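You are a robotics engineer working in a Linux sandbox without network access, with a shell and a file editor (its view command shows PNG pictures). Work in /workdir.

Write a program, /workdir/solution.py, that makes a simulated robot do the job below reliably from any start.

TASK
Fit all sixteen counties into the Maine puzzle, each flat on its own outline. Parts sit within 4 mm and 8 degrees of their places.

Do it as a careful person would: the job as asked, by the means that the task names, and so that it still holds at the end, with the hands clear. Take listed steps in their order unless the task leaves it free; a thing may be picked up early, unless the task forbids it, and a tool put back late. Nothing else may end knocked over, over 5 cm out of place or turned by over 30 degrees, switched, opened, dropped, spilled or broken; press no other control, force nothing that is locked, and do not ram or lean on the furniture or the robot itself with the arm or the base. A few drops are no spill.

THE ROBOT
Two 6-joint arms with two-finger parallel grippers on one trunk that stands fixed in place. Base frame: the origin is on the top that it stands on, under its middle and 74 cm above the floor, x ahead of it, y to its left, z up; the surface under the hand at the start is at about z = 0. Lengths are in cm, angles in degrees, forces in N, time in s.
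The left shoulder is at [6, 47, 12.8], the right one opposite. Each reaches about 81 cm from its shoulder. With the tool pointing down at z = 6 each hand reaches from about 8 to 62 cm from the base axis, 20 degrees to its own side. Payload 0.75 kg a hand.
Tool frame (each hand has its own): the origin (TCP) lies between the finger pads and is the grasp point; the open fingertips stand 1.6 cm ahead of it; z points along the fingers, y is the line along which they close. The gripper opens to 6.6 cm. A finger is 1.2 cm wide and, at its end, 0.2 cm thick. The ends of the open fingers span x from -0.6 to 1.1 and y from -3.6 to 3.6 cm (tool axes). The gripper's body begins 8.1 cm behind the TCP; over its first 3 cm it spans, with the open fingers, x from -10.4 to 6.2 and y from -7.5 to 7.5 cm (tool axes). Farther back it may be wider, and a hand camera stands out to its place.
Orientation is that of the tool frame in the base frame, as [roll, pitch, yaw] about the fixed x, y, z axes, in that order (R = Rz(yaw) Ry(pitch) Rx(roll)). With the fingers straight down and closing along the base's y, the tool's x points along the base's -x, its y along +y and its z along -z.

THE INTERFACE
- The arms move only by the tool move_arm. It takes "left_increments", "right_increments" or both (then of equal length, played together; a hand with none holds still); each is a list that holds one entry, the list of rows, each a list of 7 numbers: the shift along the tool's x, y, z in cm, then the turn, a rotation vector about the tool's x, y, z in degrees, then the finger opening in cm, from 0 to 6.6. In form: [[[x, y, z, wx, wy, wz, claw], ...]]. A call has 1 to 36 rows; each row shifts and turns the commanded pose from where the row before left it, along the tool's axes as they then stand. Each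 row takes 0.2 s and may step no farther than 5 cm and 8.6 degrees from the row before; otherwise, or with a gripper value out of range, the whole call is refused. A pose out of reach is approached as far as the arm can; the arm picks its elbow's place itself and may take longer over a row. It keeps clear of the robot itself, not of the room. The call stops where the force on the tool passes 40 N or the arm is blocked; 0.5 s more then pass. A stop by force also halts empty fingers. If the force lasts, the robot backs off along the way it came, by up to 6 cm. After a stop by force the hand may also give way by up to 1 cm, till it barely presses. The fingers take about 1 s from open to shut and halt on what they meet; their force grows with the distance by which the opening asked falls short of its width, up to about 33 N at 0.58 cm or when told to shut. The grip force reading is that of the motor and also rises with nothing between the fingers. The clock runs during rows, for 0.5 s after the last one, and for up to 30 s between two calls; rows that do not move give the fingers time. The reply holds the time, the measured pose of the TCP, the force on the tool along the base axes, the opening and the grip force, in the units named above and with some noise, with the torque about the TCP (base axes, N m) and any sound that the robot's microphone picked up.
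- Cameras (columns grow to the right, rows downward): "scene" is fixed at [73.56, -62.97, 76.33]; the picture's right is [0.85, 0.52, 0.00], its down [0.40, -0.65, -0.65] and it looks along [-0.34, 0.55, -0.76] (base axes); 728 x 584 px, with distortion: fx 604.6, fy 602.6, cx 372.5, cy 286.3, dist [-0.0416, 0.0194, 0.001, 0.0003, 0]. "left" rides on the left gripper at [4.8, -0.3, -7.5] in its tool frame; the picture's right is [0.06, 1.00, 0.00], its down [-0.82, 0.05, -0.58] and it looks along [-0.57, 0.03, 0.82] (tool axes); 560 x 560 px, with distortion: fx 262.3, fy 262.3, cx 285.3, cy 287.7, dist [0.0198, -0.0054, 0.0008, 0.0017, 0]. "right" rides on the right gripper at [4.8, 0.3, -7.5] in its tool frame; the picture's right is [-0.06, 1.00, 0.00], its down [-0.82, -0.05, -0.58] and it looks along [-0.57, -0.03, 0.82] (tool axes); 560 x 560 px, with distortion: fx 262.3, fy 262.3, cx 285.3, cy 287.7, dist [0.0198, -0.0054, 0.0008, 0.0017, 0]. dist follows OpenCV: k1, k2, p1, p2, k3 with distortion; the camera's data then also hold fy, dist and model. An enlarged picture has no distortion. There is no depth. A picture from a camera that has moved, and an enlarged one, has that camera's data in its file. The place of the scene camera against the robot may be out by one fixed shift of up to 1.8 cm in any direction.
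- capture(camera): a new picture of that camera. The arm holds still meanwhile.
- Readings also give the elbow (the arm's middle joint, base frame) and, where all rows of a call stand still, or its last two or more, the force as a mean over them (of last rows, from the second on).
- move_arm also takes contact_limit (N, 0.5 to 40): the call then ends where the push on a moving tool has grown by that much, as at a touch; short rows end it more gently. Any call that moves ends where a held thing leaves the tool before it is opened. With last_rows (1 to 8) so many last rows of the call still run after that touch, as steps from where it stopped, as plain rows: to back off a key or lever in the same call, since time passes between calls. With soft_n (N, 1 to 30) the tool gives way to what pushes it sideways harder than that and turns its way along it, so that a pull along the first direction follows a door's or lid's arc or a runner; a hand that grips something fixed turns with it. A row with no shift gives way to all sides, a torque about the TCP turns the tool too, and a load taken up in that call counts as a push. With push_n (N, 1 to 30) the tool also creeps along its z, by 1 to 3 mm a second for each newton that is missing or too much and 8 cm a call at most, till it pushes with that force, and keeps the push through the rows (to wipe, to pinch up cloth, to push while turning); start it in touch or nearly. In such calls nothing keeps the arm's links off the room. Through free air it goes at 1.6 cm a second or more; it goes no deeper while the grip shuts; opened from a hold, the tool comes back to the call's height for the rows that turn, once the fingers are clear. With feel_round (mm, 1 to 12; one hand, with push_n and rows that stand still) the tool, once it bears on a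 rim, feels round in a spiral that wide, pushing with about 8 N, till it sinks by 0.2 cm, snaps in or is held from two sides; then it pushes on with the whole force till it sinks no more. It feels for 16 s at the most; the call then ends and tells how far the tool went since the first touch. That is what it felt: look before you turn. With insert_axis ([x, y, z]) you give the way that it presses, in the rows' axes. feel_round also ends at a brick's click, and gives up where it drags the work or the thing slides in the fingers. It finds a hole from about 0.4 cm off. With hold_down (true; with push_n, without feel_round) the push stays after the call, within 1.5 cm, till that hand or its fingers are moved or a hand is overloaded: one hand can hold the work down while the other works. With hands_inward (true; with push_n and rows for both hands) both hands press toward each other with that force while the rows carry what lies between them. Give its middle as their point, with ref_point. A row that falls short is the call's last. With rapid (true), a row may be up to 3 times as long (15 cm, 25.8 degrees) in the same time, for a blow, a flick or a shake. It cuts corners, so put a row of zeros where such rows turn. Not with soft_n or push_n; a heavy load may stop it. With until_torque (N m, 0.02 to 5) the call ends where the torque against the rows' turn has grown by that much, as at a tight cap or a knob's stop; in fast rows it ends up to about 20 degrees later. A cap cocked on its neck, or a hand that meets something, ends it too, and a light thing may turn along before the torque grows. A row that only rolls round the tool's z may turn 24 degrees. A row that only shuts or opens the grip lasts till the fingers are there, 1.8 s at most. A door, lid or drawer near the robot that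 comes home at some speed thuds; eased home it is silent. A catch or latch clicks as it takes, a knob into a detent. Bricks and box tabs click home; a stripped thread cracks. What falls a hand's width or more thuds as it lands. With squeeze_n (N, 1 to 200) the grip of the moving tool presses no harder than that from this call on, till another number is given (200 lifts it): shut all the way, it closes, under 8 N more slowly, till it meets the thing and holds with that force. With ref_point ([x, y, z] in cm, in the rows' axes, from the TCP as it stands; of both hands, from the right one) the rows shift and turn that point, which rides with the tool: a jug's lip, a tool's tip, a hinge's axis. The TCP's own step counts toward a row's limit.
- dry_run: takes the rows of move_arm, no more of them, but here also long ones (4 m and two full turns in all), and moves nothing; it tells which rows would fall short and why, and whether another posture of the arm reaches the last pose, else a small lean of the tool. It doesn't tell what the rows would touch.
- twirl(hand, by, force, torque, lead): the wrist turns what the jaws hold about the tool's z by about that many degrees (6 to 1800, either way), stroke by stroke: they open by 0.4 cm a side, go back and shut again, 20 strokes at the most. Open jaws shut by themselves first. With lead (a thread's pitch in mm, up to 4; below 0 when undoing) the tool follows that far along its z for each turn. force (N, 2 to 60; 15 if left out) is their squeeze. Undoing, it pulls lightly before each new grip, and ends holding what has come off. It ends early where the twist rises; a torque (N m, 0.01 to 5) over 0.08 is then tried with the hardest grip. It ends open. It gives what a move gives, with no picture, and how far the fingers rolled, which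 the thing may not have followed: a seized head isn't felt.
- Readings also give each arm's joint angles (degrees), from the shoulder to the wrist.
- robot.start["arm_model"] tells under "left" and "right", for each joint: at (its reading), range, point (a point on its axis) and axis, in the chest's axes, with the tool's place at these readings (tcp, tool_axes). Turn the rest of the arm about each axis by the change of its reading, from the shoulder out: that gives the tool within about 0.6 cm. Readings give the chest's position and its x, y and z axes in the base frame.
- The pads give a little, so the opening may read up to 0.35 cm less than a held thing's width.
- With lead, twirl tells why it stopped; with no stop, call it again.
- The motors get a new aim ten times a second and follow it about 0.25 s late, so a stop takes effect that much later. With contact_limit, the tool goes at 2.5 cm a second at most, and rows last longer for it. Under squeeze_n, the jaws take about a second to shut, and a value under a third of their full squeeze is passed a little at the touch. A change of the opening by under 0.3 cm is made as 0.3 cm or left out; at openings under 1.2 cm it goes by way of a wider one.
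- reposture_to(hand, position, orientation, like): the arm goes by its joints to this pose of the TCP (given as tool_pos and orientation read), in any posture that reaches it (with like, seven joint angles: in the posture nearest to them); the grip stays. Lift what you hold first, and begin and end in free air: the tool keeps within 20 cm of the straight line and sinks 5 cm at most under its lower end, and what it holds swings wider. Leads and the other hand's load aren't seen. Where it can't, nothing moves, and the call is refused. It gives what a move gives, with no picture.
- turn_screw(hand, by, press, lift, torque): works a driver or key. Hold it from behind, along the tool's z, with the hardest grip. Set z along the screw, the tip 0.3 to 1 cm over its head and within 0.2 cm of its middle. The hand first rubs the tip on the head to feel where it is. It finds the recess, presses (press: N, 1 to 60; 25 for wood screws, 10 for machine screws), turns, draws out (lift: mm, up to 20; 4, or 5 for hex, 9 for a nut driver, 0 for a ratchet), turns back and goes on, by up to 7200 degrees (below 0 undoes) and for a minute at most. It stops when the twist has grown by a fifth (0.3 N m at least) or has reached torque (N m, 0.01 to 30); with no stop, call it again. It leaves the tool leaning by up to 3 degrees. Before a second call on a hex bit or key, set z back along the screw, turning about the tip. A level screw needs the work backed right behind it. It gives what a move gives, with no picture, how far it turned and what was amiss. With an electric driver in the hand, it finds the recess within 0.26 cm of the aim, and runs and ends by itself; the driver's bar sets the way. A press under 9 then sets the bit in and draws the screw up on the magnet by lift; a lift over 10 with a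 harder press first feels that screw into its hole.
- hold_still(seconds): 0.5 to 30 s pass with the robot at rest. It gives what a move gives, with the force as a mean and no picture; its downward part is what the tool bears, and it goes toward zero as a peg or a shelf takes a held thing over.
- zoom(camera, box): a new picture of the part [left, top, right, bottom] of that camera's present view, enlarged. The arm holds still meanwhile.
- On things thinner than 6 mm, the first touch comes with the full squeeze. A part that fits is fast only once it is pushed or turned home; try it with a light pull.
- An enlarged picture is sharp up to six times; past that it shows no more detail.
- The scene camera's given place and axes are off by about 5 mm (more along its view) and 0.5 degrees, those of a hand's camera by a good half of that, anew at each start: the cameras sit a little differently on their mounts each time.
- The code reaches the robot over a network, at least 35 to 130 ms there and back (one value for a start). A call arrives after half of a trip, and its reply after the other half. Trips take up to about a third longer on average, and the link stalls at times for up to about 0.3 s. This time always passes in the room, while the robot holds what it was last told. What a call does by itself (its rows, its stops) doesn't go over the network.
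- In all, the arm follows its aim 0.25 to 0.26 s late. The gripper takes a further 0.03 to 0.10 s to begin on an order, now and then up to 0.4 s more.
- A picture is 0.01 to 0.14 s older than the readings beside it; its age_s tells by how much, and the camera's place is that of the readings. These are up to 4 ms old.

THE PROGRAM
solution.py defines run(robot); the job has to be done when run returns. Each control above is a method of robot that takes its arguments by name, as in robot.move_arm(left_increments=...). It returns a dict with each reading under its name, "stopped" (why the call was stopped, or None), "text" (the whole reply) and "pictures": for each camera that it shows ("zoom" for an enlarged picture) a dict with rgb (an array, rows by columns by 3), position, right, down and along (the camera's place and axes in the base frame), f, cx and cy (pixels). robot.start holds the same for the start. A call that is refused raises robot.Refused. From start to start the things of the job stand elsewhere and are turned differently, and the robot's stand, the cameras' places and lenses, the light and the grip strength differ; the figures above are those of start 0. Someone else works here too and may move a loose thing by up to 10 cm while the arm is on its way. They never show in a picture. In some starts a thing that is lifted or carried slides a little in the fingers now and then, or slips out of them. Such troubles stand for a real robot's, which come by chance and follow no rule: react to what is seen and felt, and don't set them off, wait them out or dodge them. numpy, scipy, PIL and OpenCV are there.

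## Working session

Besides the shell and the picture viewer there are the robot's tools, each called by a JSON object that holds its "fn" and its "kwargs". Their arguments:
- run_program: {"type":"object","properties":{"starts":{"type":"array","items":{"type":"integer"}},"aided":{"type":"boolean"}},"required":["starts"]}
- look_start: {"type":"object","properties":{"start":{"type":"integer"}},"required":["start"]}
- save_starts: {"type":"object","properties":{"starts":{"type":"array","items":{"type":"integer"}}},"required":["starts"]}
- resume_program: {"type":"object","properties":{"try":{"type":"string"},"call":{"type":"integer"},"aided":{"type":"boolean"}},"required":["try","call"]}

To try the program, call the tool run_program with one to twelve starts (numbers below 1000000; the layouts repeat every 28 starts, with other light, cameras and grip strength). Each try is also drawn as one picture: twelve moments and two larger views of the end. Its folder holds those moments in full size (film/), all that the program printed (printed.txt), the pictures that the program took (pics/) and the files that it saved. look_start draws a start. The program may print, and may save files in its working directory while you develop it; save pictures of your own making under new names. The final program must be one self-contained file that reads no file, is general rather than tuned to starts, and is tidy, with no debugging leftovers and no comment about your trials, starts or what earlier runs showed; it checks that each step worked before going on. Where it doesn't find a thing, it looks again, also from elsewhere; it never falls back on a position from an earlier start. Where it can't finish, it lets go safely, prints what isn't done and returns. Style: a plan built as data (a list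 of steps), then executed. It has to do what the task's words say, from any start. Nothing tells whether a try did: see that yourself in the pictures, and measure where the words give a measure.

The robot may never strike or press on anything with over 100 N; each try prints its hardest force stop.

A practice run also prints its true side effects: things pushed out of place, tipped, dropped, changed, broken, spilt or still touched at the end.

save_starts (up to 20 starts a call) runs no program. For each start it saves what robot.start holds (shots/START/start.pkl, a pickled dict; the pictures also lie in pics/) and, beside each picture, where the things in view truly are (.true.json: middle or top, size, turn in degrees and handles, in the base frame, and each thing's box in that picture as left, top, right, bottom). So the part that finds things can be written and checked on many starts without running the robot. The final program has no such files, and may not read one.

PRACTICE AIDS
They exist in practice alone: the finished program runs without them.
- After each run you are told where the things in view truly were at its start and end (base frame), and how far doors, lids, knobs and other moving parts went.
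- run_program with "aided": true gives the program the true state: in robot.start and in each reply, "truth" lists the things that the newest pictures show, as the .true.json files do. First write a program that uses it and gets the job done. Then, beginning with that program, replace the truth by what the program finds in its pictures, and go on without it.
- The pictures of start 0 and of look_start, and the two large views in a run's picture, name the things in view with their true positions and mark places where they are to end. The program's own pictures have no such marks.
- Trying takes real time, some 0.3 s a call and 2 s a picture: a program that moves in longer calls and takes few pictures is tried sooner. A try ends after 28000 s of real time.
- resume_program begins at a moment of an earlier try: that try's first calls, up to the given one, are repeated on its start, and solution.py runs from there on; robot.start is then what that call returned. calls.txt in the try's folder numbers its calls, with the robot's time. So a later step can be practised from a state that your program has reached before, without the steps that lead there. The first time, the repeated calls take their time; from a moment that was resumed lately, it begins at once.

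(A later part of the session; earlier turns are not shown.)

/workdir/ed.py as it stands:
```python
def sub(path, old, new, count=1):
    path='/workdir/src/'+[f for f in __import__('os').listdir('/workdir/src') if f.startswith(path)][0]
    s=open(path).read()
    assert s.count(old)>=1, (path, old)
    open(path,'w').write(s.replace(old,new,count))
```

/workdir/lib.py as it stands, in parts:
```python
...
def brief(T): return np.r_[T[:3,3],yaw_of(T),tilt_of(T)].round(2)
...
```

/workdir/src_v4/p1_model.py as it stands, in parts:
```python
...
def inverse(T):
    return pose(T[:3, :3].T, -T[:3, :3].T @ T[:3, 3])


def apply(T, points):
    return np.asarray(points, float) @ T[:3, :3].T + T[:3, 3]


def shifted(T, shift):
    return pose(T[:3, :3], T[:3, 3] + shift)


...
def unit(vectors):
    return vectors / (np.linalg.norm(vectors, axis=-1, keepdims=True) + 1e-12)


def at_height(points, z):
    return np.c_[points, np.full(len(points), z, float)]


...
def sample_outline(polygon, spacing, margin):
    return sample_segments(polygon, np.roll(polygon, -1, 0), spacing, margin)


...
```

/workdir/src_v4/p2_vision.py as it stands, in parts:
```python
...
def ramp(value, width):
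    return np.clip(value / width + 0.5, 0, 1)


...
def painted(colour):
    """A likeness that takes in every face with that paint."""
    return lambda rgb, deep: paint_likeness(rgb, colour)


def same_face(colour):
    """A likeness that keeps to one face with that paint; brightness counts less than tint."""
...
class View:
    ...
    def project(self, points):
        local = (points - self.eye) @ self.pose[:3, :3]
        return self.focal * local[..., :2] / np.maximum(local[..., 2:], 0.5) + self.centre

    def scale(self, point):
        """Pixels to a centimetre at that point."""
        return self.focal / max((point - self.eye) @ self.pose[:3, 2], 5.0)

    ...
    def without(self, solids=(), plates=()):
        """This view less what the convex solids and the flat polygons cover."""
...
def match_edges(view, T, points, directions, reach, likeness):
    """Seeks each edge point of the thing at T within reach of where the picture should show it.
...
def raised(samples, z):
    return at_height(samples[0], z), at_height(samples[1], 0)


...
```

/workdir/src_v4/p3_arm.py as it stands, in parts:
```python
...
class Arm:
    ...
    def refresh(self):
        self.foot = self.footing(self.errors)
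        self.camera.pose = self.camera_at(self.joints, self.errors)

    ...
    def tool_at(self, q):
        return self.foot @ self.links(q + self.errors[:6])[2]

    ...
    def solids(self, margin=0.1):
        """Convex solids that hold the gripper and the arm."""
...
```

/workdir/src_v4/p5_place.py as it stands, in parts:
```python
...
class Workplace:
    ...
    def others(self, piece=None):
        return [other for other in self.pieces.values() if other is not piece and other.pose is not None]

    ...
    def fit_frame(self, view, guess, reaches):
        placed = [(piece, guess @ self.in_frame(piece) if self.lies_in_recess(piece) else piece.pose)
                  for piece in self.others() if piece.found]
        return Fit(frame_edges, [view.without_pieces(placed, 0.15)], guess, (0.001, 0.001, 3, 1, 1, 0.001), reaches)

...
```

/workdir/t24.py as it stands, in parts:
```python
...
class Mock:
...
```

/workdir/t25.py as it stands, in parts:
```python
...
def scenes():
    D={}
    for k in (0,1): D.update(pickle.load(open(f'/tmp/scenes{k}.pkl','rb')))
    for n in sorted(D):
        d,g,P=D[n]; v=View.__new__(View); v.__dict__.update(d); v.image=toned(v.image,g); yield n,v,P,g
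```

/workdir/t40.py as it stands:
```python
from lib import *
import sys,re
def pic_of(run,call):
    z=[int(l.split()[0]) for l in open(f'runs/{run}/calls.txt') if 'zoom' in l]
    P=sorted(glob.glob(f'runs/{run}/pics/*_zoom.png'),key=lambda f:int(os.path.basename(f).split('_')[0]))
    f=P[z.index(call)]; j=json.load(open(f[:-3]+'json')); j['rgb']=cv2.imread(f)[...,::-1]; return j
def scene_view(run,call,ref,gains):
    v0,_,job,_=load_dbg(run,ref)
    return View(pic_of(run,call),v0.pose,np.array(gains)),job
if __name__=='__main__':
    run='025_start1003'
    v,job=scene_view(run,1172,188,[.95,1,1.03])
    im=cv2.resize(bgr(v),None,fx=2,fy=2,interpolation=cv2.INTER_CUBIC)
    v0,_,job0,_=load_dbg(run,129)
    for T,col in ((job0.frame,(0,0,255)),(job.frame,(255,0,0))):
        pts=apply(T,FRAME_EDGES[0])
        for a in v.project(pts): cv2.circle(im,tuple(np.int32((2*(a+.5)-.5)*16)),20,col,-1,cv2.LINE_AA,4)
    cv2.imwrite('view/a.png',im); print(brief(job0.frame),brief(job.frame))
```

View /workdir/view/a.png

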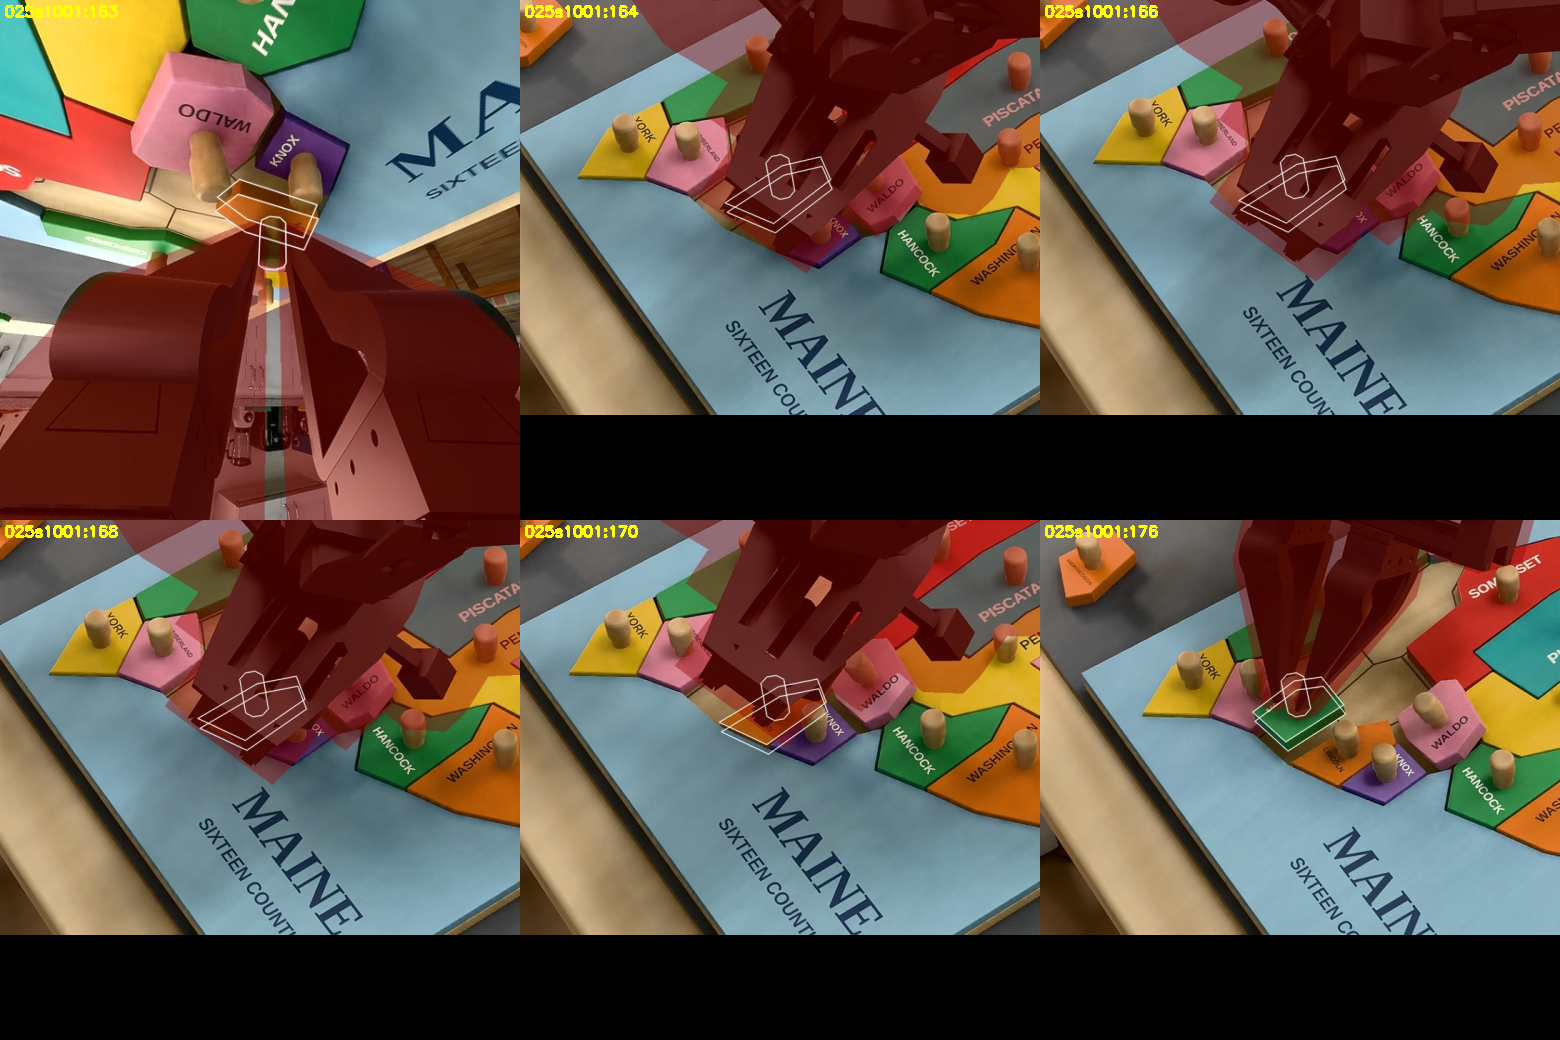

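```bash
cd /workdir && cat > t44.py <<'E'
from t40 import *
run='025_start1001'
ims=[np.ascontiguousarray(pic_of(run,c)['rgb'][...,::-1]) for c in (494,495,522,523)]
ims=[cv2.resize(i,(600,600*i.shape[0]//i.shape[1])) for i in ims]; ims=[np.pad(i,((0,600-i.shape[0]),(0,0),(0,0))) for i in ims]
cv2.imwrite('view/a.png',np.vstack([np.hstack(ims[:2]),np.hstack(ims[2:])]))
D,M=pickle.load(open(f'runs/{run}/drives.pkl','rb'))
from t24 import Mock
job=Job(Mock(21))
for h,a in job.arms.items(): a.errors,a.base,a.mount=M[h][1:]; a.refresh()
for d in D:
    n,h,j0,aim0,b0,path,stride,free,load,aim1,j1,b1,ub=d
    if 490<=n<=527:
        a=job.arms[h]; tip=lambda q:apply(a.tool_at(q),[0,0,1.75]).round(1)
        print(n,h[0],load,'from',tip(j0),'via',*[tip(q) for q in path],'got',tip(j1),'bias',b0.round(1))
E
python t44.py; sed -n 490,527p runs/025_start1001/calls.txt | grep -v "zoom\|move_arm"
```

```text
492 l False from [ 0.6 -8.3  3. ] via [ 0.6 -8.3  5.2] got [ 0.7 -8.1  5.4] bias [-0.  -0.2 -0.1 -0.4 -0.1  0.1]
495 l False from [ 0.7 -8.1  5.4] via [ 0.7 -8.1  6.8] got [ 0.7 -8.1  6.8] bias [-0.   0.3 -0.6 -0.3 -0.2  0.2]
497 l False from [ 0.7 -8.2  6.8] via [  9.5 -13.3   5.9] [ 18.8 -16.9   5.2] got [ 19.1 -17.1   5. ] bias [-0.  -0.1 -0.2 -0.2 -0.   0.1]
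499 l False from [ 19.1 -17.1   5. ] via [ 18.8 -17.    3.8] got [ 18.6 -16.8   3.5] bias [ 0.3 -0.8  0.9 -0.3 -0.7  0.1]
501 l False from [ 18.6 -16.8   3.5] via [ 18.8 -17.    2. ] got [ 18.7 -17.1   1.8] bias [-0.3 -0.5 -0.   0.1 -0.2 -0.3]
502 l False from [ 18.7 -17.1   1.8] via [ 18.8 -17.    2. ] got [ 18.7 -17.2   2.3] bias [-0.1 -0.7  0.4 -0.1 -0.1  0. ]
503 l False from [ 18.7 -17.2   2.3] via [ 18.7 -17.    2. ] got [ 18.8 -17.    2.1] bias [-0.  -0.3  0.7 -0.2 -0.2 -0. ]
505 l True from [ 18.8 -16.9   1.9] via [ 18.8 -16.9   6.3] [ 19.8 -15.3   6.7] [ 21.1 -13.2   7. ] [ 22.6 -10.7   7.2] [24.2 -7.8  7.2] [26.  -4.5  7. ] [28.  -1.   6.7] [30.1  2.9  6.1] got [30.1  2.9  6.4] bias [-0.  -0.3  0.4 -0.2 -0.2  0.1]
507 l True from [30.1  2.9  6.4] via [30.   3.   2.3] got [29.9  3.1  2.2] bias [ 0.  -0.1  0.5 -0.4 -0.6  0.4]
508 l True from [29.9  3.1  2.2] via [30.   3.   1.7] got [30.   2.9  1.9] bias [-0.3 -0.2 -0.2 -0.1  0.1 -0.1]
510 l False from [29.9  2.9  1.9] via [29.9  2.9  5.1] got [29.8  3.   5.1] bias [-0.1 -0.2 -0.  -0.1 -0.  -0. ]
511 l False from [29.8  3.   5.1] via [29.8  3.   6.6] got [29.9  3.2  6.6] bias [-0.2 -0.1 -0.1 -0.2 -0.2 -0. ]
513 l False from [29.9  3.2  6.6] via [29.9  3.1  6.5] [30.   3.1  6.5] [30.1  3.1  6.4] [30.1  3.   6.3] [30.1  3.   6.2] [30.2  3.   6.1] [30.2  2.9  6.1] [30.2  2.9  6. ] [30.3  2.9  5.9] [30.3  2.9  5.9] [30.3  2.9  5.8] [30.3  2.9  5.7] [30.3  3.   5.7] [30.3  3.   5.7] [30.3  3.   5.7] [30.3  3.   5.7] [30.3  3.   5.6] [30.3  3.1  5.5] [30.3  3.1  5.4] [30.3  3.2  5.3] got [30.3  3.1  5.2] bias [-0.1 -0.2  0.  -0.2 -0.1  0. ]
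516 l False from [30.3  3.1  5.2] via [30.4  3.3  3.9] got [30.5  3.1  3.7] bias [-0.  -0.4 -0.  -0.1 -0.   0. ]
518 l False from [30.5  3.1  3.7] via [30.4  3.3  2.1] got [30.3  3.3  2.1] bias [ 0.1 -0.3 -0.2  0.2  0.5 -0. ]
520 l True from [30.3  3.5  1.9] via [30.3  3.5  6.2] [28.3  2.1  6.3] [26.3  0.8  6.3] [24.2 -0.4  6.3] [22.  -1.5  6.4] [19.8 -2.6  6.5] [17.6 -3.7  6.6] [15.4 -4.6  6.7] [13.1 -5.5  6.8] [10.9 -6.2  6.9] [ 8.6 -6.9  6.9] [ 6.3 -7.5  6.8] [ 4.1 -8.   6.7] [ 1.9 -8.4  6.6] [-0.3 -8.7  6.4] [-2.5 -8.9  6.2] got [-2.6 -8.8  6. ] bias [ 0.  -0.  -0.3 -0.3  0.5  0. ]
523 l True from [-2.6 -8.8  6. ] via [-2.4 -8.9  3.8] got [-2.2 -8.9  3.3] bias [-0.4  0.  -0.8  0.3  0.8 -0.4]
524 l True from [-2.2 -8.9  3.3] via [-2.4 -8.9  3.7] got [-2.2 -8.7  3.6] bias [ 0.   0.2 -1.5 -0.1  1.2  0.3]
525 l True from [-2.2 -8.7  3.6] via [-2.4 -8.9  3.7] got [-2.4 -8.8  3.7] bias [-0.1 -0.1 -0.5  0.2 -0.2  0. ]
497 676.3 s reposture_to
513 696.7 s reposture_to
```

View /workdir/view/a.png

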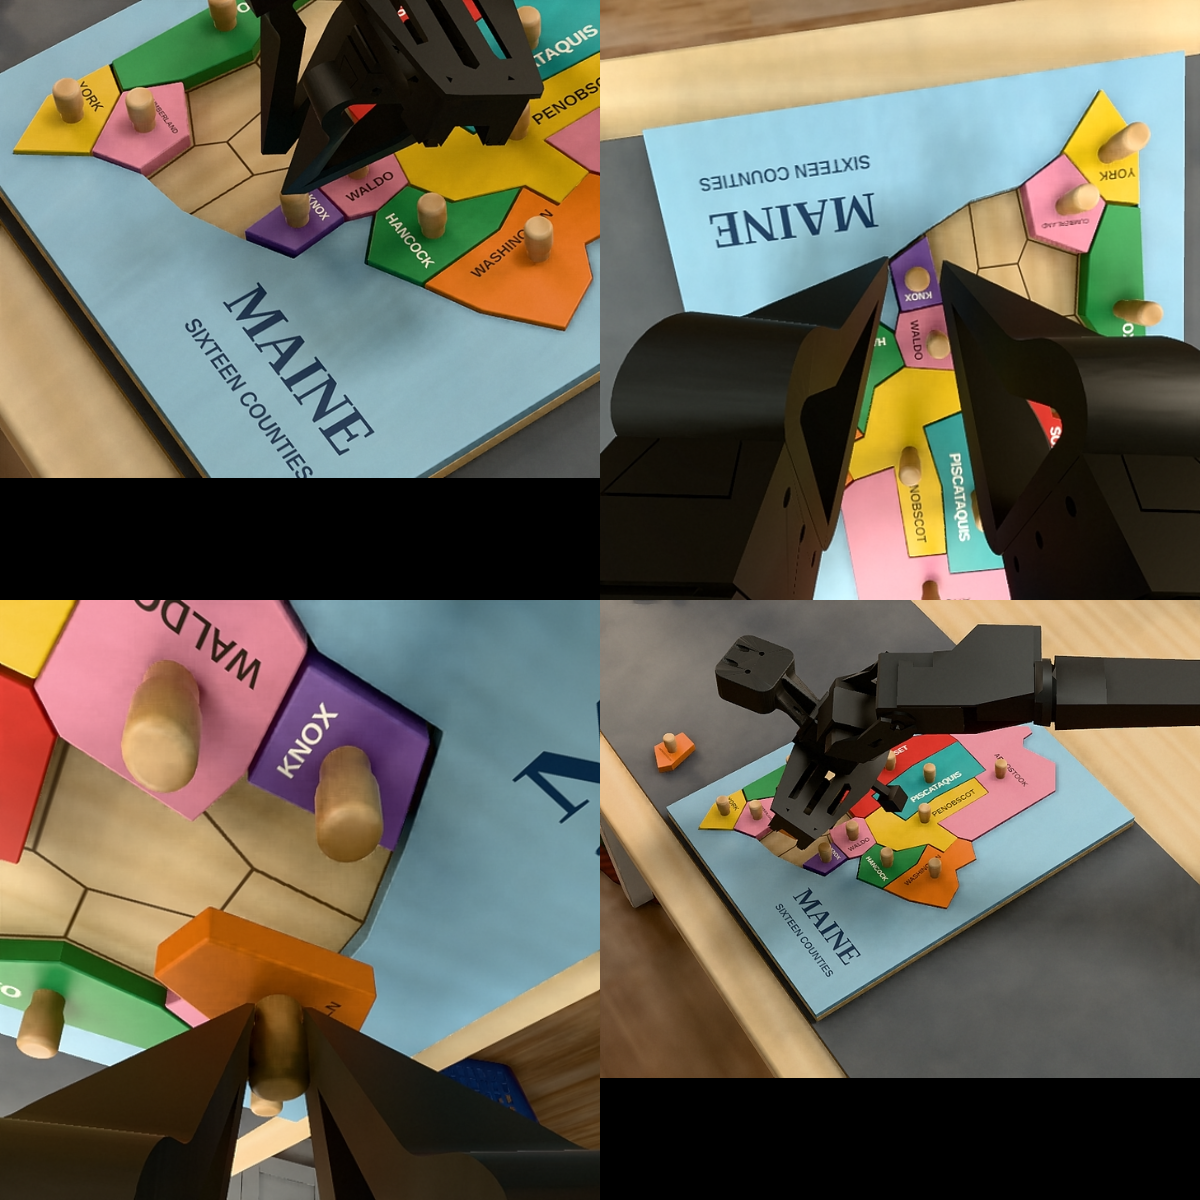

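```bash
cd /workdir && cat > t45.py <<'E'
from lib import *
from t24 import Mock
import sys
rows=[]
for run in sorted(glob.glob(f'runs/{sys.argv[1]}_*')):
    D,M=pickle.load(open(f'{run}/drives.pkl','rb')); job=Job(Mock(0))
    for h,a in job.arms.items(): a.errors,a.base,a.mount=M[h][1:]; a.refresh()
    prev={}
    for d in D:
        n,h,j0,aim0,b0,path,stride,free,load,aim1,j1,b1,ub=d; a=job.arms[h]; tip=lambda q:apply(a.tool_at(q),[0,0,1.2])
        p0,pt,p1=tip(j0),tip(path[-1]),tip(j1); w=np.sign(path[-1]-(path[-2] if len(path)>1 else j0))
        if load and len(path)==1 and abs(pt[0])<14 and pt[2]<5.2 and free: rows.append([n,int(run.split('start')[1]),*(pt-p0),*(p1-pt),j0[2],pt[2],*(path[-1]-j0),*(j1-path[-1]),*prev.get(h,w),*b0])
        prev[h]=np.where(w!=0,w,prev.get(h,w))
R=np.array(rows); np.save('/tmp/drv.npy',R); big=R[:,4]<-1.2
for name,m in (('first descent',big),('nudges',~big)):
    for lo,hi in ((0,40),(40,55),(55,180)):
        r=R[m&(R[:,8]>=lo)&(R[:,8]<hi)]
        if len(r): print(name,'elbow',lo,hi,len(r),'z err pct',np.percentile(r[:,7],[0,2,10,50,90,100]).round(2),'xy',np.percentile(np.linalg.norm(r[:,5:7],axis=1),[50,90,98,100]).round(2))
for r in R[R[:,7]<-.36]: print(int(r[1]),int(r[0]),'want',r[2:5].round(2),'err',r[5:8].round(2),'el',int(r[8]),'dq',r[10:16].round(1),'eq',r[16:22].round(1),'prev',r[22:28].astype(int),'b',r[28:].round(1))
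E
python t45.py 025
```

```text
first descent elbow 0 40 10 z err pct [-0.47 -0.45 -0.4   0.01  0.33  0.36] xy [0.21 0.29 0.31 0.31]
first descent elbow 40 55 52 z err pct [-0.48 -0.4  -0.3  -0.13  0.08  0.36] xy [0.19 0.39 0.53 0.54]
first descent elbow 55 180 34 z err pct [-0.23 -0.22 -0.17 -0.04  0.04  0.08] xy [0.16 0.24 0.29 0.32]
nudges elbow 0 40 83 z err pct [-1.06 -0.96 -0.29  0.02  0.37  1.12] xy [0.09 0.2  0.29 0.34]
nudges elbow 40 55 484 z err pct [-0.67 -0.34 -0.13  0.01  0.14  0.56] xy [0.09 0.19 0.25 0.32]
nudges elbow 55 180 378 z err pct [-0.45 -0.25 -0.08  0.    0.09  0.33] xy [0.08 0.17 0.22 0.63]
1001 142 want [-0.07 -0.54 -1.71] err [ 0.06  0.18 -0.48] el 46 dq [ 0.   2.3 -1.2 -1.  -0.9  0.6] eq [ 0.  -0.   0.8  0.3 -0.5 -0.1] prev [ 1  1 -1 -1  1  1] b [-0.3  0.2 -1.8 -0.   0.7  0.4]
1001 523 want [ 0.21 -0.07 -2.21] err [ 0.2   0.   -0.47] el 38 dq [-0.1  0.2  3.8 -0.  -3.9 -1.4] eq [-0.1 -0.2  1.3  0.  -1.  -0.4] prev [ 1  1 -1  1 -1 -1] b [-0.4  0.  -0.8  0.3  0.8 -0.4]
1001 564 want [ 0.08  0.04 -0.32] err [-0.08  0.17 -0.66] el 34 dq [ 0.   0.   0.7  0.1 -0.8  0.2] eq [-0.   0.2  0.6  0.2 -0.2 -0.2] prev [-1  1  1 -1 -1  1] b [ 0.  -0.5  0.5 -0.1 -0.5  0.1]
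1001 594 want [-0.44 -0.38 -2.83] err [ 0.04 -0.06 -0.4 ] el 46 dq [-0.7  1.6  2.3  1.7 -3.3 -2.3] eq [ 0.   0.6 -0.5 -0.3  0.1  0.3] prev [ 1 -1  1 -1 -1  1] b [-0.6  0.6 -1.   0.2  0.5 -0. ]
1001 681 want [ 0.01  0.1  -0.2 ] err [-0.11  0.17 -0.44] el 53 dq [0.  0.2 0.  0.3 0.1 0.3] eq [-0.   0.4 -0.1  0.3  0.6 -0.2] prev [-1  1  1  1 -1 -1] b [ 0.  -0.  -0.4  0.1  0.2 -0.1]
1003 300 want [-0.05  0.06 -0.35] err [-0.12  0.1  -0.4 ] el 44 dq [0.  0.3 0.  0.1 0.1 0.4] eq [ 0.   0.2  0.2  0.1  0.2 -0. ] prev [ 1 -1  1 -1 -1  1] b [ 0.  -0.1 -0.1  0.2  0.1 -0.3]
1003 407 want [ 0.15  0.28 -0.13] err [-0.09  0.37 -0.45] el 58 dq [ 0.3  0.1  0.   0.   0.1 -0.1] eq [ 0.2  0.1  0.5  0.1  0.1 -0.2] prev [-1 -1  1  1 -1 -1] b [ 0.3 -0.3  0.4  0.  -0.5 -0.1]
1003 414 want [-0.12  0.09 -0.16] err [-0.2   0.17 -0.41] el 55 dq [ 0.   0.1  0.   0.   0.4 -0.1] eq [-0.   0.2  0.2  0.1  0.3 -0.1] prev [ 1 -1 -1 -1 -1  1] b [-0.  -0.3 -0.1  0.  -0.1 -0.1]
1003 435 want [0.19 0.08 0.14] err [ 0.09  0.01 -0.36] el 33 dq [ 0.   0.  -0.3  0.5  0.  -0.3] eq [-0.   0.1  0.5  0.2 -0.7 -0.4] prev [-1  1 -1  1  1 -1] b [ 0.1 -0.3 -0.3  0.2 -0.2 -0.1]
1005 224 want [-0.04  0.21 -0.37] err [-0.11  0.11 -0.41] el 42 dq [ 0.   0.   0.5  0.3  0.  -0.2] eq [-0.  -0.   0.7  0.  -0.4  0. ] prev [-1 -1  1  1 -1 -1] b [ 0.  -0.5  1.1  0.3 -0.7 -0.2]
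1005 567 want [-0.06 -0.05 -0.39] err [ 0.18  0.13 -0.67] el 41 dq [ 0.   0.   0.9  0.4 -1.3 -0.5] eq [-0.  -0.1  1.2 -0.  -0.8 -0.4] prev [ 1 -1  1 -1 -1  1] b [ 0.1 -0.3  0.4 -0.2 -0.5  0.1]
1005 630 want [ 0.62  0.21 -2.36] err [ 0.09  0.27 -0.4 ] el 32 dq [ 0.6  1.7  1.3  0.9 -2.8 -1.5] eq [ 0.2 -0.   0.7  0.1 -0.2 -0.5] prev [-1  1 -1 -1  1  1] b [ 0.6  0.9 -2.4 -0.4  0.7  0.9]
1008 144 want [ 0.26  0.13 -0.41] err [ 0.28  0.15 -0.45] el 51 dq [ 0.   0.   0.5 -0.2  0.2  0.1] eq [ 0.   0.   0.5 -0.1  0.3  0.4] prev [ 1  1 -1 -1 -1  1] b [ 0.  -0.1  0.3 -0.1  0.2  0.2]
1008 445 want [-0.01  0.02 -0.41] err [ 0.12  0.05 -0.64] el 40 dq [ 0.   0.   0.8  0.1 -0.8 -0.1] eq [ 0.   0.1  0.9 -0.1 -0.8  0.2] prev [-1  1 -1 -1  1  1] b [-0.1 -0.2  0.4  0.1 -0.7 -0. ]
1008 488 want [ 0.05  0.1  -1.  ] err [ 0.19  0.28 -1.06] el 25 dq [ 0.   0.   1.8  0.1 -1.3  0. ] eq [ 0.   0.   1.8  0.1 -0.7  0. ] prev [-1  1 -1  1  1 -1] b [ 0.  -0.3  2.2  0.1 -1.7  0.2]
1008 490 want [ 0.09  0.14 -1.09] err [ 0.09  0.05 -0.95] el 25 dq [ 0.   0.   2.   0.1 -1.3  0. ] eq [-0.   0.5  0.6 -0.1 -0.5  0. ] prev [-1  1 -1 -1  1 -1] b [-0.  -0.3  1.5  0.  -1.3  0.2]
1008 493 want [-0.06 -0.04  0.81] err [ 0.14  0.14 -0.68] el 27 dq [ 0.   0.  -1.5  0.   1.2  0.9] eq [ 0.  -0.2  1.5 -0.  -0.7  0. ] prev [-1  1  1  1 -1 -1] b [-0.  -0.3 -0.   0.1 -0.1  0.2]
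1008 495 want [ 0.04  0.03 -0.71] err [ 0.03  0.03 -0.6 ] el 25 dq [ 0.   0.   1.3  0.  -1.   0. ] eq [-0.   0.3  0.5  0.1 -0.5  0. ] prev [-1  1 -1  1  1  1] b [-0.  -0.3  0.4 -0.  -0.7  0.2]
1008 497 want [ 0.05  0.07 -0.87] err [ 0.14  0.11 -0.97] el 25 dq [ 0.   0.   1.6  0.1 -1.2  0. ] eq [ 0.  -0.6  3.  -0.1 -2.1  0.2] prev [-1  1 -1  1  1  1] b [-0.  -0.3  0.9 -0.  -0.9  0.2]
26 426 want [ 0.13  0.06 -0.39] err [ 0.19  0.15 -0.37] el 48 dq [ 0.   0.3  0.  -0.1  0.2  0.2] eq [ 0.   0.1  0.3 -0.   0.3  0.1] prev [-1 -1  1  1 -1 -1] b [-0.   0.4 -0.3 -0.   0.5  0.1]
```

```bash
cd /workdir && cat > t46.py <<'E'
from lib import *
import sys
for run,lo,hi in (('025_start1008',478,506),('025_start1001',556,577)):
    D,M=pickle.load(open(f'runs/{run}/drives.pkl','rb'))
    for d in D:
        n,h,j0,aim0,b0,path,stride,free,load,aim1,j1,b1,ub=d
        if lo<=n<=hi: print(n,h[0],int(free),'want',(path[-1]-j0)[[1,2,4]].round(1),'d aim',(aim1-aim0)[[1,2,4]].round(1),'d q',(j1-j0)[[1,2,4]].round(1),'lead',(aim1-j1)[[1,2,4]].round(1),'q',j1[[1,2,4]].round(1))
E
python t46.py; grep "=====" runs/025_start1008/log.txt | sed -n 12,14p
```

```text
478 l 1 want [0.  0.9 0. ] d aim [-0.   1.1  0.1] d q [ 0.1  1.3 -0.2] lead [-1.7 -0.1 -0. ] q [54.3 41.2 93.1]
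479 l 1 want [ 0.  -0.4  0.2] d aim [ 0.1 -1.1  0.2] d q [-0.1 -0.8  0.3] lead [-1.5 -0.4 -0.1] q [54.2 40.4 93.4]
480 l 1 want [ 0.   0.5 -0.2] d aim [-0.1  1.1 -0.5] d q [ 0.1  0.2 -0.3] lead [-1.6  0.6 -0.3] q [54.3 40.5 93.1]
482 l 1 want [  0.9  -8.6 -22. ] d aim [ -0.1  -8.6 -22.3] d q [  0.7  -9.1 -21.5] lead [-2.5  0.6 -0.8] q [55.  31.9 71.3]
486 l 1 want [ 4.9 -4.7  3.7] d aim [ 6.7 -5.9  4.4] d q [ 4.9 -4.4  3.5] lead [-0.7 -0.9  0.2] q [59.9 27.5 74.8]
487 l 1 want [ 0.  -0.4  0.3] d aim [-1.  -0.2  0.1] d q [ 0.1 -2.5  1.8] lead [-1.8  1.4 -1.5] q [60.  25.  76.6]
488 l 1 want [ 0.   1.8 -1.3] d aim [ 0.1  1.1 -0.6] d q [ 0.   3.6 -2. ] lead [-1.7 -1.1 -0.1] q [60.1 28.6 74.6]
489 l 1 want [ 0.  -1.8  0.7] d aim [ 0.  -1.6  0.8] d q [-0.2 -3.5  1.8] lead [-1.5  0.8 -1.2] q [59.9 25.1 76.4]
490 l 1 want [ 0.   2.  -1.3] d aim [-0.2  1.7 -0.9] d q [ 0.5  2.6 -1.8] lead [-2.2 -0.  -0.3] q [60.5 27.7 74.6]
493 l 1 want [ 0.  -1.5  1.2] d aim [ 0.5 -2.1  1.4] d q [-0.2  0.   0.4] lead [-1.5 -2.1  0.7] q [60.3 27.7 75. ]
494 l 1 want [ 0.  -1.2  0.5] d aim [-0.2 -0.2  0. ] d q [-0.2 -2.   1.2] lead [-1.5 -0.3 -0.5] q [60.1 25.7 76.2]
495 l 1 want [ 0.   1.3 -1. ] d aim [-0.2  1.9 -1.1] d q [ 0.3  1.8 -1.5] lead [-2.  -0.2 -0.2] q [60.4 27.5 74.8]
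496 l 1 want [ 0.  -1.1  0.8] d aim [ 0.3 -1.6  1. ] d q [-0.3 -2.   1.6] lead [-1.3  0.2 -0.7] q [60.  25.5 76.4]
497 l 1 want [ 0.   1.6 -1.2] d aim [-0.3  1.9 -1.2] d q [-0.6  4.6 -3.2] lead [-1.  -2.5  1.3] q [59.4 30.1 73.1]
498 l 1 want [ 0.  -1.7  1.2] d aim [-0.6 -0.2  0. ] d q [-0.3 -1.7  1.6] lead [-1.4 -0.9 -0.2] q [59.1 28.4 74.7]
499 l 1 want [ 0.   0.6 -0.8] d aim [-0.3  1.4 -1.1] d q [ 0.1  0.1 -0.7] lead [-1.7  0.5 -0.6] q [59.2 28.4 74. ]
500 l 1 want [0.  0.4 0. ] d aim [0.1 0.3 0.2] d q [ 0.1  0.4 -0. ] lead [-1.7  0.4 -0.4] q [59.3 28.8 74. ]
501 l 0 want [ 0.8  0.  -0.4] d aim [ 1.8 -0.6 -0.4] d q [ 1.  -0.2 -0.2] lead [-0.9  0.1 -0.6] q [60.2 28.5 73.8]
504 l 1 want [-0.3  0.   1.1] d aim [-2.  -0.3  1.5] d q [-0.9  0.8  0.6] lead [-2.  -1.   0.3] q [59.4 29.3 74.4]
505 l 1 want [ 0.3  0.  -0.1] d aim [ 1.7  0.7 -0.8] d q [ 0.7 -0.8  0.5] lead [-1.1  0.5 -0.9] q [60.1 28.5 74.8]
506 l 1 want [-0.1  0.   0. ] d aim [-1.7 -0.7  0.6] d q [-0.5 -0.4  0.1] lead [-2.3  0.2 -0.4] q [59.6 28.1 74.9]
557 r 1 want [ 19.3 -47.3 -55.3] d aim [ 19.1 -48.2 -55.5] d q [ 19.4 -47.4 -54.7] lead [-0.6 -1.  -0.6] q [59.1 31.9 50.5]
561 r 1 want [ 0.5  3.5 -4.5] d aim [ 0.6  4.1 -4. ] d q [ 0.9  2.7 -3.9] lead [-0.9  0.4 -0.7] q [60.  34.6 46.5]
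564 r 1 want [ 0.   0.7 -0.8] d aim [-0.8  0.1 -0.5] d q [ 0.2  1.3 -1. ] lead [-1.8 -0.7 -0.1] q [60.2 35.8 45.5]
565 r 1 want [-0.4  0.  -0.3] d aim [-1.2 -0.1 -0.4] d q [-0.3 -0.8  0. ] lead [-2.7  0.1 -0.4] q [59.9 35.  45.5]
566 r 1 want [0.  0.5 0. ] d aim [1.1 0.1 0.4] d q [-0.   0.8 -0.1] lead [-1.6 -0.6  0.1] q [59.9 35.8 45.4]
567 r 1 want [ 0.   0.  -0.3] d aim [-0.  -0.3 -0.5] d q [-0.   0.2 -0.5] lead [-1.6 -1.   0.1] q [59.9 35.9 44.9]
568 r 0 want [ 0.6  0.  -0.3] d aim [ 1.6  0.3 -0.4] d q [ 0.3  0.8 -0.8] lead [-0.2 -1.6  0.4] q [60.1 36.8 44.1]
571 r 1 want [ 0.2  0.  -0.6] d aim [-0.1  0.8 -1.2] d q [ 0.   0.3 -0.8] lead [-0.4 -1.   0.1] q [60.2 37.  43.3]
572 r 1 want [0. 0. 0.] d aim [-1.1  0.3  0.1] d q [0. 0. 0.] lead [-1.5 -0.7  0.1] q [60.2 37.  43.3]
573 r 1 want [ 0.   0.  -0.1] d aim [ 0.   0.  -0.3] d q [ 0.  -0.   0.1] lead [-1.5 -0.7 -0.2] q [60.2 37.  43.4]
574 r 1 want [ 0.   0.  -0.1] d aim [-0.  -0.  -0.1] d q [-0.   0.  -0.2] lead [-1.5 -0.7 -0.1] q [60.2 37.  43.2]
575 r 1 want [0.  0.  0.1] d aim [-0.   0.   0.4] d q [0.  0.  0.1] lead [-1.5 -0.7  0.1] q [60.2 37.  43.3]
[427] ===== Knox left lean 20 cost 1.7 False 
[468] ===== Lincoln left lean 20 cost 3.3 False 
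[524] ===== Sagadahoc right lean 28 cost 2.1 False 
```

```bash
cd /workdir && cat t24.py | head -50; cat t25.py | head -40; ls -la /tmp/scenes*.pkl; sed -n 257,270p runs/025_start1003/log.txt | cut -c1-170
```

```text
# dataset of scene views with true piece poses
from lib import *
import sys
def undist(p):
    K=np.array([[p['f'],0,p['cx']],[0,p['fy'],p['cy']],[0,0,1]]); f=p['f']*.97; N=np.array([[f,0,p['cx']],[0,f,p['cy']],[0,0,1]])
    q=dict(p); q['rgb']=cv2.undistort(np.uint8(p['rgb']),K,np.array(p['dist']),None,N); q['f']=f; return q
class Mock:
    def __init__(s,n): s.start=pickle.load(open(f'shots/{n}/start.pkl','rb'))
    def zoom(s,camera,box): return {'pictures':{'zoom':undist(s.start['pictures'][camera])}}
def truth(n):
    T={}
    for c in ('left','right','scene'): T.update({t['name']:t for t in json.load(open(f'shots/{n}/pics/000_{c}.true.json'))['things']})
    return T
if __name__=='__main__':
  D={}
  for n in sorted(map(int,os.listdir('shots')))[int(sys.argv[1])::2]:
    job=Job(Mock(n)); T=truth(n); F=truth_frame(T)
    G,sc=spot_frame(job.look(job.scene),np.array([17,-25]),np.array([67,25])); job.scene.pose=inverse(G)@job.scene.pose
    for a in job.arms.values(): a.base=inverse(F); a.refresh()
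    job.scene.balance(job.look(job.scene)); v=job.look(job.scene)
    fit=locate_camera([v],np.eye(4),[2]*6,(1.5,.8,.4,.2,.12,.1)); job.scene.pose=fit.pose; v=job.look(job.scene)
    P={}
    for p in job.pieces.values():
        if p.name.lower()+' piece' not in T: continue
        X=truth_piece(T,p); P[p.name]=(X,v.shows(v.project(apply(X,at_height(p.outline,THICKNESS)))[None]).mean())
    v.image=np.uint8(Mock(n).zoom('scene',0)['pictures']['zoom']['rgb']); D[n]=(v.__dict__,job.scene.gains,P)
    print(n,round(fit.share,2),round(sc,2),np.abs(step_between(F,G)[2:5]).max().round(1),end=' | ',flush=True)
  pickle.dump(D,open(f'/tmp/scenes{sys.argv[1]}.pkl','wb'))
from lib import *
def scenes():
    D={}
    for k in (0,1): D.update(pickle.load(open(f'/tmp/scenes{k}.pkl','rb')))
    for n in sorted(D):
        d,g,P=D[n]; v=View.__new__(View); v.__dict__.update(d); v.image=toned(v.image,g); yield n,v,P,g
-rw-r--r-- 1 agent agent 143118421 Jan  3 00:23 /tmp/scenes0.pkl
-rw-r--r-- 1 agent agent 143118421 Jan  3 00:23 /tmp/scenes1.pkl
[239] ===== Aroostook right lean 20 cost 1.1 False 
[243] identify Aroostook right (215, 1.0, array([-27.35,  -7.64,   0.7 , -14.28,   1.06]))  <83>
[244]    e [-0.09 0.11 -0.02 0.01 0.08 0.08] 
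[245] resight Aroostook 210 1.0 [-0.09 0.  0.  0.01 0.01 -0.04]  <84>
[246]    e [-0.2  0.09 -0.11 -0.15 -0.05 0.11] 
[246] at grasp [-0.2  0.09 -0.11 -0.15 -0.05 0.11] 
[247] width 0.94 
[248] STOP move_arm stopped in row 6 (right hand): the held thing left the tool; the commanded pose is now the measured one 
[248] SETBACK fit Aroostook the piece slipped out 
[253] track 567 0.84 [0.01 0.  0. ] 
[255] identify Aroostook scene (294, 0.83, array([-23.87,  -7.58,   0.74, -14.03,   0.42]))  <85>
[255]    askew (295, 0.83, array([-23.88,  -7.58,   0.76, -14.03,   0.43])) 
[255] ===== Aroostook right lean 20 cost 1.1 False 
[258] identify Aroostook right (215, 1.0, array([-23.85,  -7.54,   0.68, -14.26,   1.28]))  <86>
```

```bash
cd /workdir && cat > t47.py <<'E'
from t25 import *
def bluer(rgb,deep): return ramp((rgb[...,2]-rgb[...,0])/(rgb.max(-1)+20),.1)
P,Dr=sample_outline(FRAME,.6,.3); side=np.round(np.degrees(np.arctan2(Dr[:,1],Dr[:,0]))/90).astype(int)%4
def res(v,s,z,lk,reach):
    m=side==s; pts,px,nr,n=match_edges(v,np.eye(4),at_height(P[m],z),at_height(Dr[m],0),reach,lk)
    if n<5 or len(pts)<3: return [len(pts)/max(n,1) if n>=5 else np.nan,np.nan]
    r=((px-v.project(pts))*nr).sum(1)/v.scale(np.zeros(3)); return [len(pts)/n,np.median(r)]
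R=[]
for n,v,_,g in scenes():
    R.append([[*res(v,s,FRAME_TOP,same_face('blue'),.1),*res(v,s,FLOOR,painted('blue'),.15),*res(v,s,FLOOR,bluer,.15),unit(v.eye-at_height(P[side==s],1.9).mean(0))[:2]@[Dr[side==s][0,1],-Dr[side==s][0,0]]] for s in range(4)])
R=np.array(R)
for s,name in enumerate(('south','east','north','west')):
    print(name); 
    for k,l in enumerate(('top share','top res','painted share','painted res','bluer share','bluer res','facing')): print('   ',l,np.nanpercentile(R[:,s,k],[0,3,10,50,90,97,100]).round(2))
E
python t47.py 2>/dev/null
```

```text
south
    top share [1. 1. 1. 1. 1. 1. 1.]
    top res [-0.02 -0.01 -0.    0.01  0.05  0.08  0.36]
    painted share [1. 1. 1. 1. 1. 1. 1.]
    painted res [-0.44 -0.41 -0.37 -0.22 -0.04 -0.02  0.19]
    bluer share [0.83 1.   1.   1.   1.   1.   1.  ]
    bluer res [-0.44 -0.41 -0.37 -0.22 -0.04  0.01  0.19]
    facing [-0.1   0.08  0.14  0.33  0.58  0.64  0.72]
east
    top share [0.96 0.98 1.   1.   1.   1.   1.  ]
    top res [-0.01 -0.01 -0.01  0.01  0.03  0.05  0.08]
    painted share [0.06 0.91 1.   1.   1.   1.   1.  ]
    painted res [-0.41 -0.37 -0.25  0.13  0.38  0.42  0.45]
    bluer share [0.04 0.07 0.24 0.76 1.   1.   1.  ]
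    bluer res [-0.41 -0.39 -0.26  0.13  0.38  0.4   0.45]
    facing [-0.81 -0.71 -0.65 -0.2   0.41  0.61  0.69]
north
    top share [0.2  0.95 0.95 1.   1.   1.   1.11]
    top res [-0.07 -0.04 -0.03 -0.01  0.    0.01  0.08]
    painted share [0.   0.91 1.   1.   1.   1.   1.11]
    painted res [0.06 0.21 0.24 0.32 0.37 0.38 0.43]
    bluer share [0.29 0.94 1.   1.   1.   1.   1.11]
    bluer res [0.06 0.21 0.24 0.32 0.37 0.39 0.43]
    facing [-0.82 -0.8  -0.75 -0.57 -0.43 -0.37 -0.2 ]
west
    top share [0.17 0.98 1.   1.   1.   1.   1.02]
    top res [-0.04 -0.02 -0.01  0.    0.03  0.1   0.42]
    painted share [0.2  0.74 1.   1.   1.   1.   1.  ]
    painted res [-0.41 -0.36 -0.31  0.07  0.34  0.43  0.45]
    bluer share [0.09 0.32 0.59 0.98 1.   1.   1.  ]
    bluer res [-0.41 -0.36 -0.31  0.06  0.35  0.43  0.45]
    facing [-0.79 -0.73 -0.58 -0.04  0.49  0.56  0.71]
```

```bash
cd /workdir && python - <<'E'
from ed import sub
sub('p2','''FRAME_EDGES = [np.vstack(pair) for pair in zip(raised(sample_outline(RIM[::-1], 0.3, 0.15), FRAME_TOP),
                                               raised(sample_outline(FRAME, 0.6, 0.3), FRAME_TOP))]
''','''RIM_EDGE = raised(sample_outline(RIM[::-1], 0.3, 0.15), FRAME_TOP)
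OUTER_EDGE = raised(sample_outline(FRAME, 0.5, 0.3), FRAME_TOP)
''')
sub('p2','''    """The edge finder for the frame. Glare can hide the printed lines, so only those that are found count."""
    found = [match_edges(view, T, *FRAME_EDGES, reach, painted("blue") if reach > 0.5 else same_face("blue"))]
    if reach <= 0.2:
        *lines, _ = match_edges(view, T, *PRINTED_LINES, reach, None)
        found.append((*lines, len(lines[0])))
    return found
''','''    """The edge finder for the frame.

    The light can wipe out the printed lines and the top edge of a side that faces the camera, so these are sought
    only close by and count only where they are found.
    """
    points, directions = OUTER_EDGE
    facing = (np.cross(directions, UP) * (apply(inverse(T), view.eye) - points)).sum(1) > 0
    blue = painted("blue") if reach > 0.5 else same_face("blue")
    found = [match_edges(view, T, *edge, reach, blue) for edge in (RIM_EDGE, (points[~facing], directions[~facing]))]
    if reach <= 0.2:
        for edge, likeness in ((PRINTED_LINES, None), ((points[facing], directions[facing]), blue)):
            *matches, _ = match_edges(view, T, *edge, reach, likeness)
            found.append((*matches, len(matches[0])))
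    return found
''')
E
cat > t48.py <<'E'
# replay of frame tracking on logged views
from t40 import *
def tracks(run):
    L=open(f'runs/{run}/log.txt').read().splitlines(); g=[float(x) for x in re.findall(r'[\d.]+',[l for l in L if 'gains' in l][0].split(']')[2])]
    for i,l in enumerate(L):
        m=re.match(r'\[(\d+)\] track',l)
        if not m or int(m[1])<130: continue
        for k in L[i:i+25]:
            w=re.match(r'\[\d+\]\s+<(\d+)>',k)
            if w: yield int(m[1]),int(w[1]),g,l; break
from t24 import Mock
for run in sys.argv[1:]:
  D,M=pickle.load(open(f'runs/{run}/drives.pkl','rb')); J=Job(Mock(0))
  for h,a in J.arms.items(): a.errors,a.base,a.mount=M[h][1:]; a.joints=PARKED; a.width=1; a.refresh()
  for call,ref,g,l in tracks(run):
    v,job=scene_view(run,call,ref,g)
    for d in D:
        if d[0]<call: J.arms[d[1]].joints=d[10]
    v=v.without([s for a in J.arms.values() for s in a.solids(.2)])
    for p in job.others(): p.found=True
    job.arms=J.arms; out=[]
    for dx,dy in ((0,0),(.35,0),(-.35,.2)):
        f=job.fit_frame(v,shifted(job.frame,[dx,dy,0]),(0.6,0.45,0.3,0.15,0.1)); out.append(f'{f.count:3d} {f.share:.2f} {brief(f.pose)[[0,1,3]]}')
    print(call,brief(job.frame)[[0,1,3]],' | '.join(out))
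E
python t48.py 025_start1003
```

```text
150 [-1.6  -2.52 -0.1 ] 150 0.99 [-1.6  -2.52 -0.09] | 150 0.99 [-1.6  -2.52 -0.09] | 150 0.99 [-1.6  -2.52 -0.09]
180 [-1.61 -2.53 -0.11] 396 0.95 [-1.6  -2.52 -0.09] | 395 0.95 [-1.6  -2.52 -0.09] | 408 0.95 [-1.6  -2.52 -0.08]
217 [-1.63 -2.54 -0.12] 150 0.93 [-1.63 -2.54 -0.11] | 148 0.93 [-1.63 -2.54 -0.11] | 162 0.93 [-1.63 -2.54 -0.09]
253 [-1.64 -2.55 -0.15] 523 0.92 [-1.63 -2.53 -0.12] | 521 0.92 [-1.63 -2.53 -0.12] | 541 0.92 [-1.63 -2.53 -0.12]
266 [-1.64 -2.55 -0.15] 489 0.90 [-1.63 -2.54 -0.13] | 487 0.90 [-1.63 -2.54 -0.14] | 507 0.90 [-1.63 -2.54 -0.13]
295 [-1.64 -2.56 -0.12] 398 0.94 [-1.63 -2.53 -0.12] | 401 0.94 [-1.63 -2.53 -0.12] | 429 0.94 [-1.63 -2.53 -0.11]
323 [-1.65 -2.56 -0.11] 401 0.97 [-1.63 -2.53 -0.11] | 412 0.97 [-1.63 -2.53 -0.11] | 453 0.96 [-1.63 -2.53 -0.11]
367 [-1.65 -2.55 -0.11] 324 0.97 [-1.64 -2.54 -0.11] | 331 0.97 [-1.64 -2.54 -0.11] | 380 0.97 [-1.64 -2.54 -0.11]
406 [-1.64 -2.56 -0.14] 308 0.95 [-1.63 -2.54 -0.14] | 316 0.95 [-1.64 -2.54 -0.14] | 347 0.95 [-1.63 -2.54 -0.14]
476 [-1.64 -2.55 -0.16] 255 0.95 [-1.63 -2.54 -0.15] | 259 0.95 [-1.63 -2.54 -0.15] | 294 0.95 [-1.63 -2.55 -0.15]
512 [-1.95 -2.54 -0.14] 213 0.96 [-1.64 -2.54 -0.11] | 234 0.97 [-1.64 -2.54 -0.11] | 258 0.97 [-1.63 -2.54 -0.13]
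560 [-1.94 -2.53 -0.14] 212 1.01 [-1.63 -2.52 -0.12] | 223 1.02 [-1.63 -2.52 -0.12] | 269 1.02 [-1.62 -2.53 -0.15]
601 [-1.63 -2.54 -0.13]  87 1.00 [-1.63 -2.54 -0.13] |  87 1.00 [-1.63 -2.54 -0.13] |  98 0.98 [-1.63 -2.54 -0.12]
622 [-1.63 -2.54 -0.14] 134 1.00 [-1.63 -2.54 -0.13] | 134 1.00 [-1.63 -2.54 -0.13] | 145 1.00 [-1.63 -2.54 -0.12]
642 [-1.63 -2.54 -0.14]  90 1.00 [-1.63 -2.54 -0.13] |  90 1.00 [-1.63 -2.54 -0.13] | 102 0.99 [-1.63 -2.54 -0.12]
702 [-1.94 -2.55 -0.16] 119 0.99 [-1.63 -2.54 -0.12] | 123 1.00 [-1.63 -2.54 -0.12] | 143 0.99 [-1.63 -2.54 -0.11]
749 [-1.95 -2.53 -0.18] 112 0.99 [-1.64 -2.53 -0.13] | 131 1.00 [-1.63 -2.53 -0.14] | 161 0.99 [-1.64 -2.53 -0.13]
787 [-2.   -2.51 -0.29] 113 1.00 [-1.69 -2.51 -0.25] | 128 1.00 [-1.68 -2.51 -0.26] | 157 0.99 [-1.69 -2.51 -0.23]
831 [-2.   -2.51 -0.29] 113 1.00 [-1.69 -2.51 -0.24] | 112 1.00 [-1.69 -2.51 -0.24] | 161 0.99 [-1.69 -2.51 -0.23]
916 [-2.19 -2.42 -0.52] 123 1.00 [-1.88 -2.42 -0.49] | 124 1.00 [-1.87 -2.42 -0.49] | 179 1.02 [-1.87 -2.42 -0.49]
950 [-2.21 -2.4  -0.48] 172 1.00 [-1.9  -2.4  -0.45] | 171 1.00 [-1.9  -2.4  -0.46] | 228 1.03 [-1.89 -2.4  -0.45]
1066 [-2.23 -2.4  -0.5 ] 175 1.00 [-1.92 -2.4  -0.47] | 173 1.00 [-1.92 -2.4  -0.47] | 223 1.00 [-1.92 -2.4  -0.48]
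1134 [-2.24 -2.4  -0.52]  93 1.00 [-1.94 -2.4  -0.47] |  93 1.00 [-1.94 -2.4  -0.47] | 111 0.98 [-1.94 -2.4  -0.46]
1476 [-2.44 -2.31 -0.68] 157 1.00 [-2.13 -2.32 -0.65] | 157 1.00 [-2.13 -2.32 -0.65] | 200 0.96 [-2.13 -2.32 -0.63]
```

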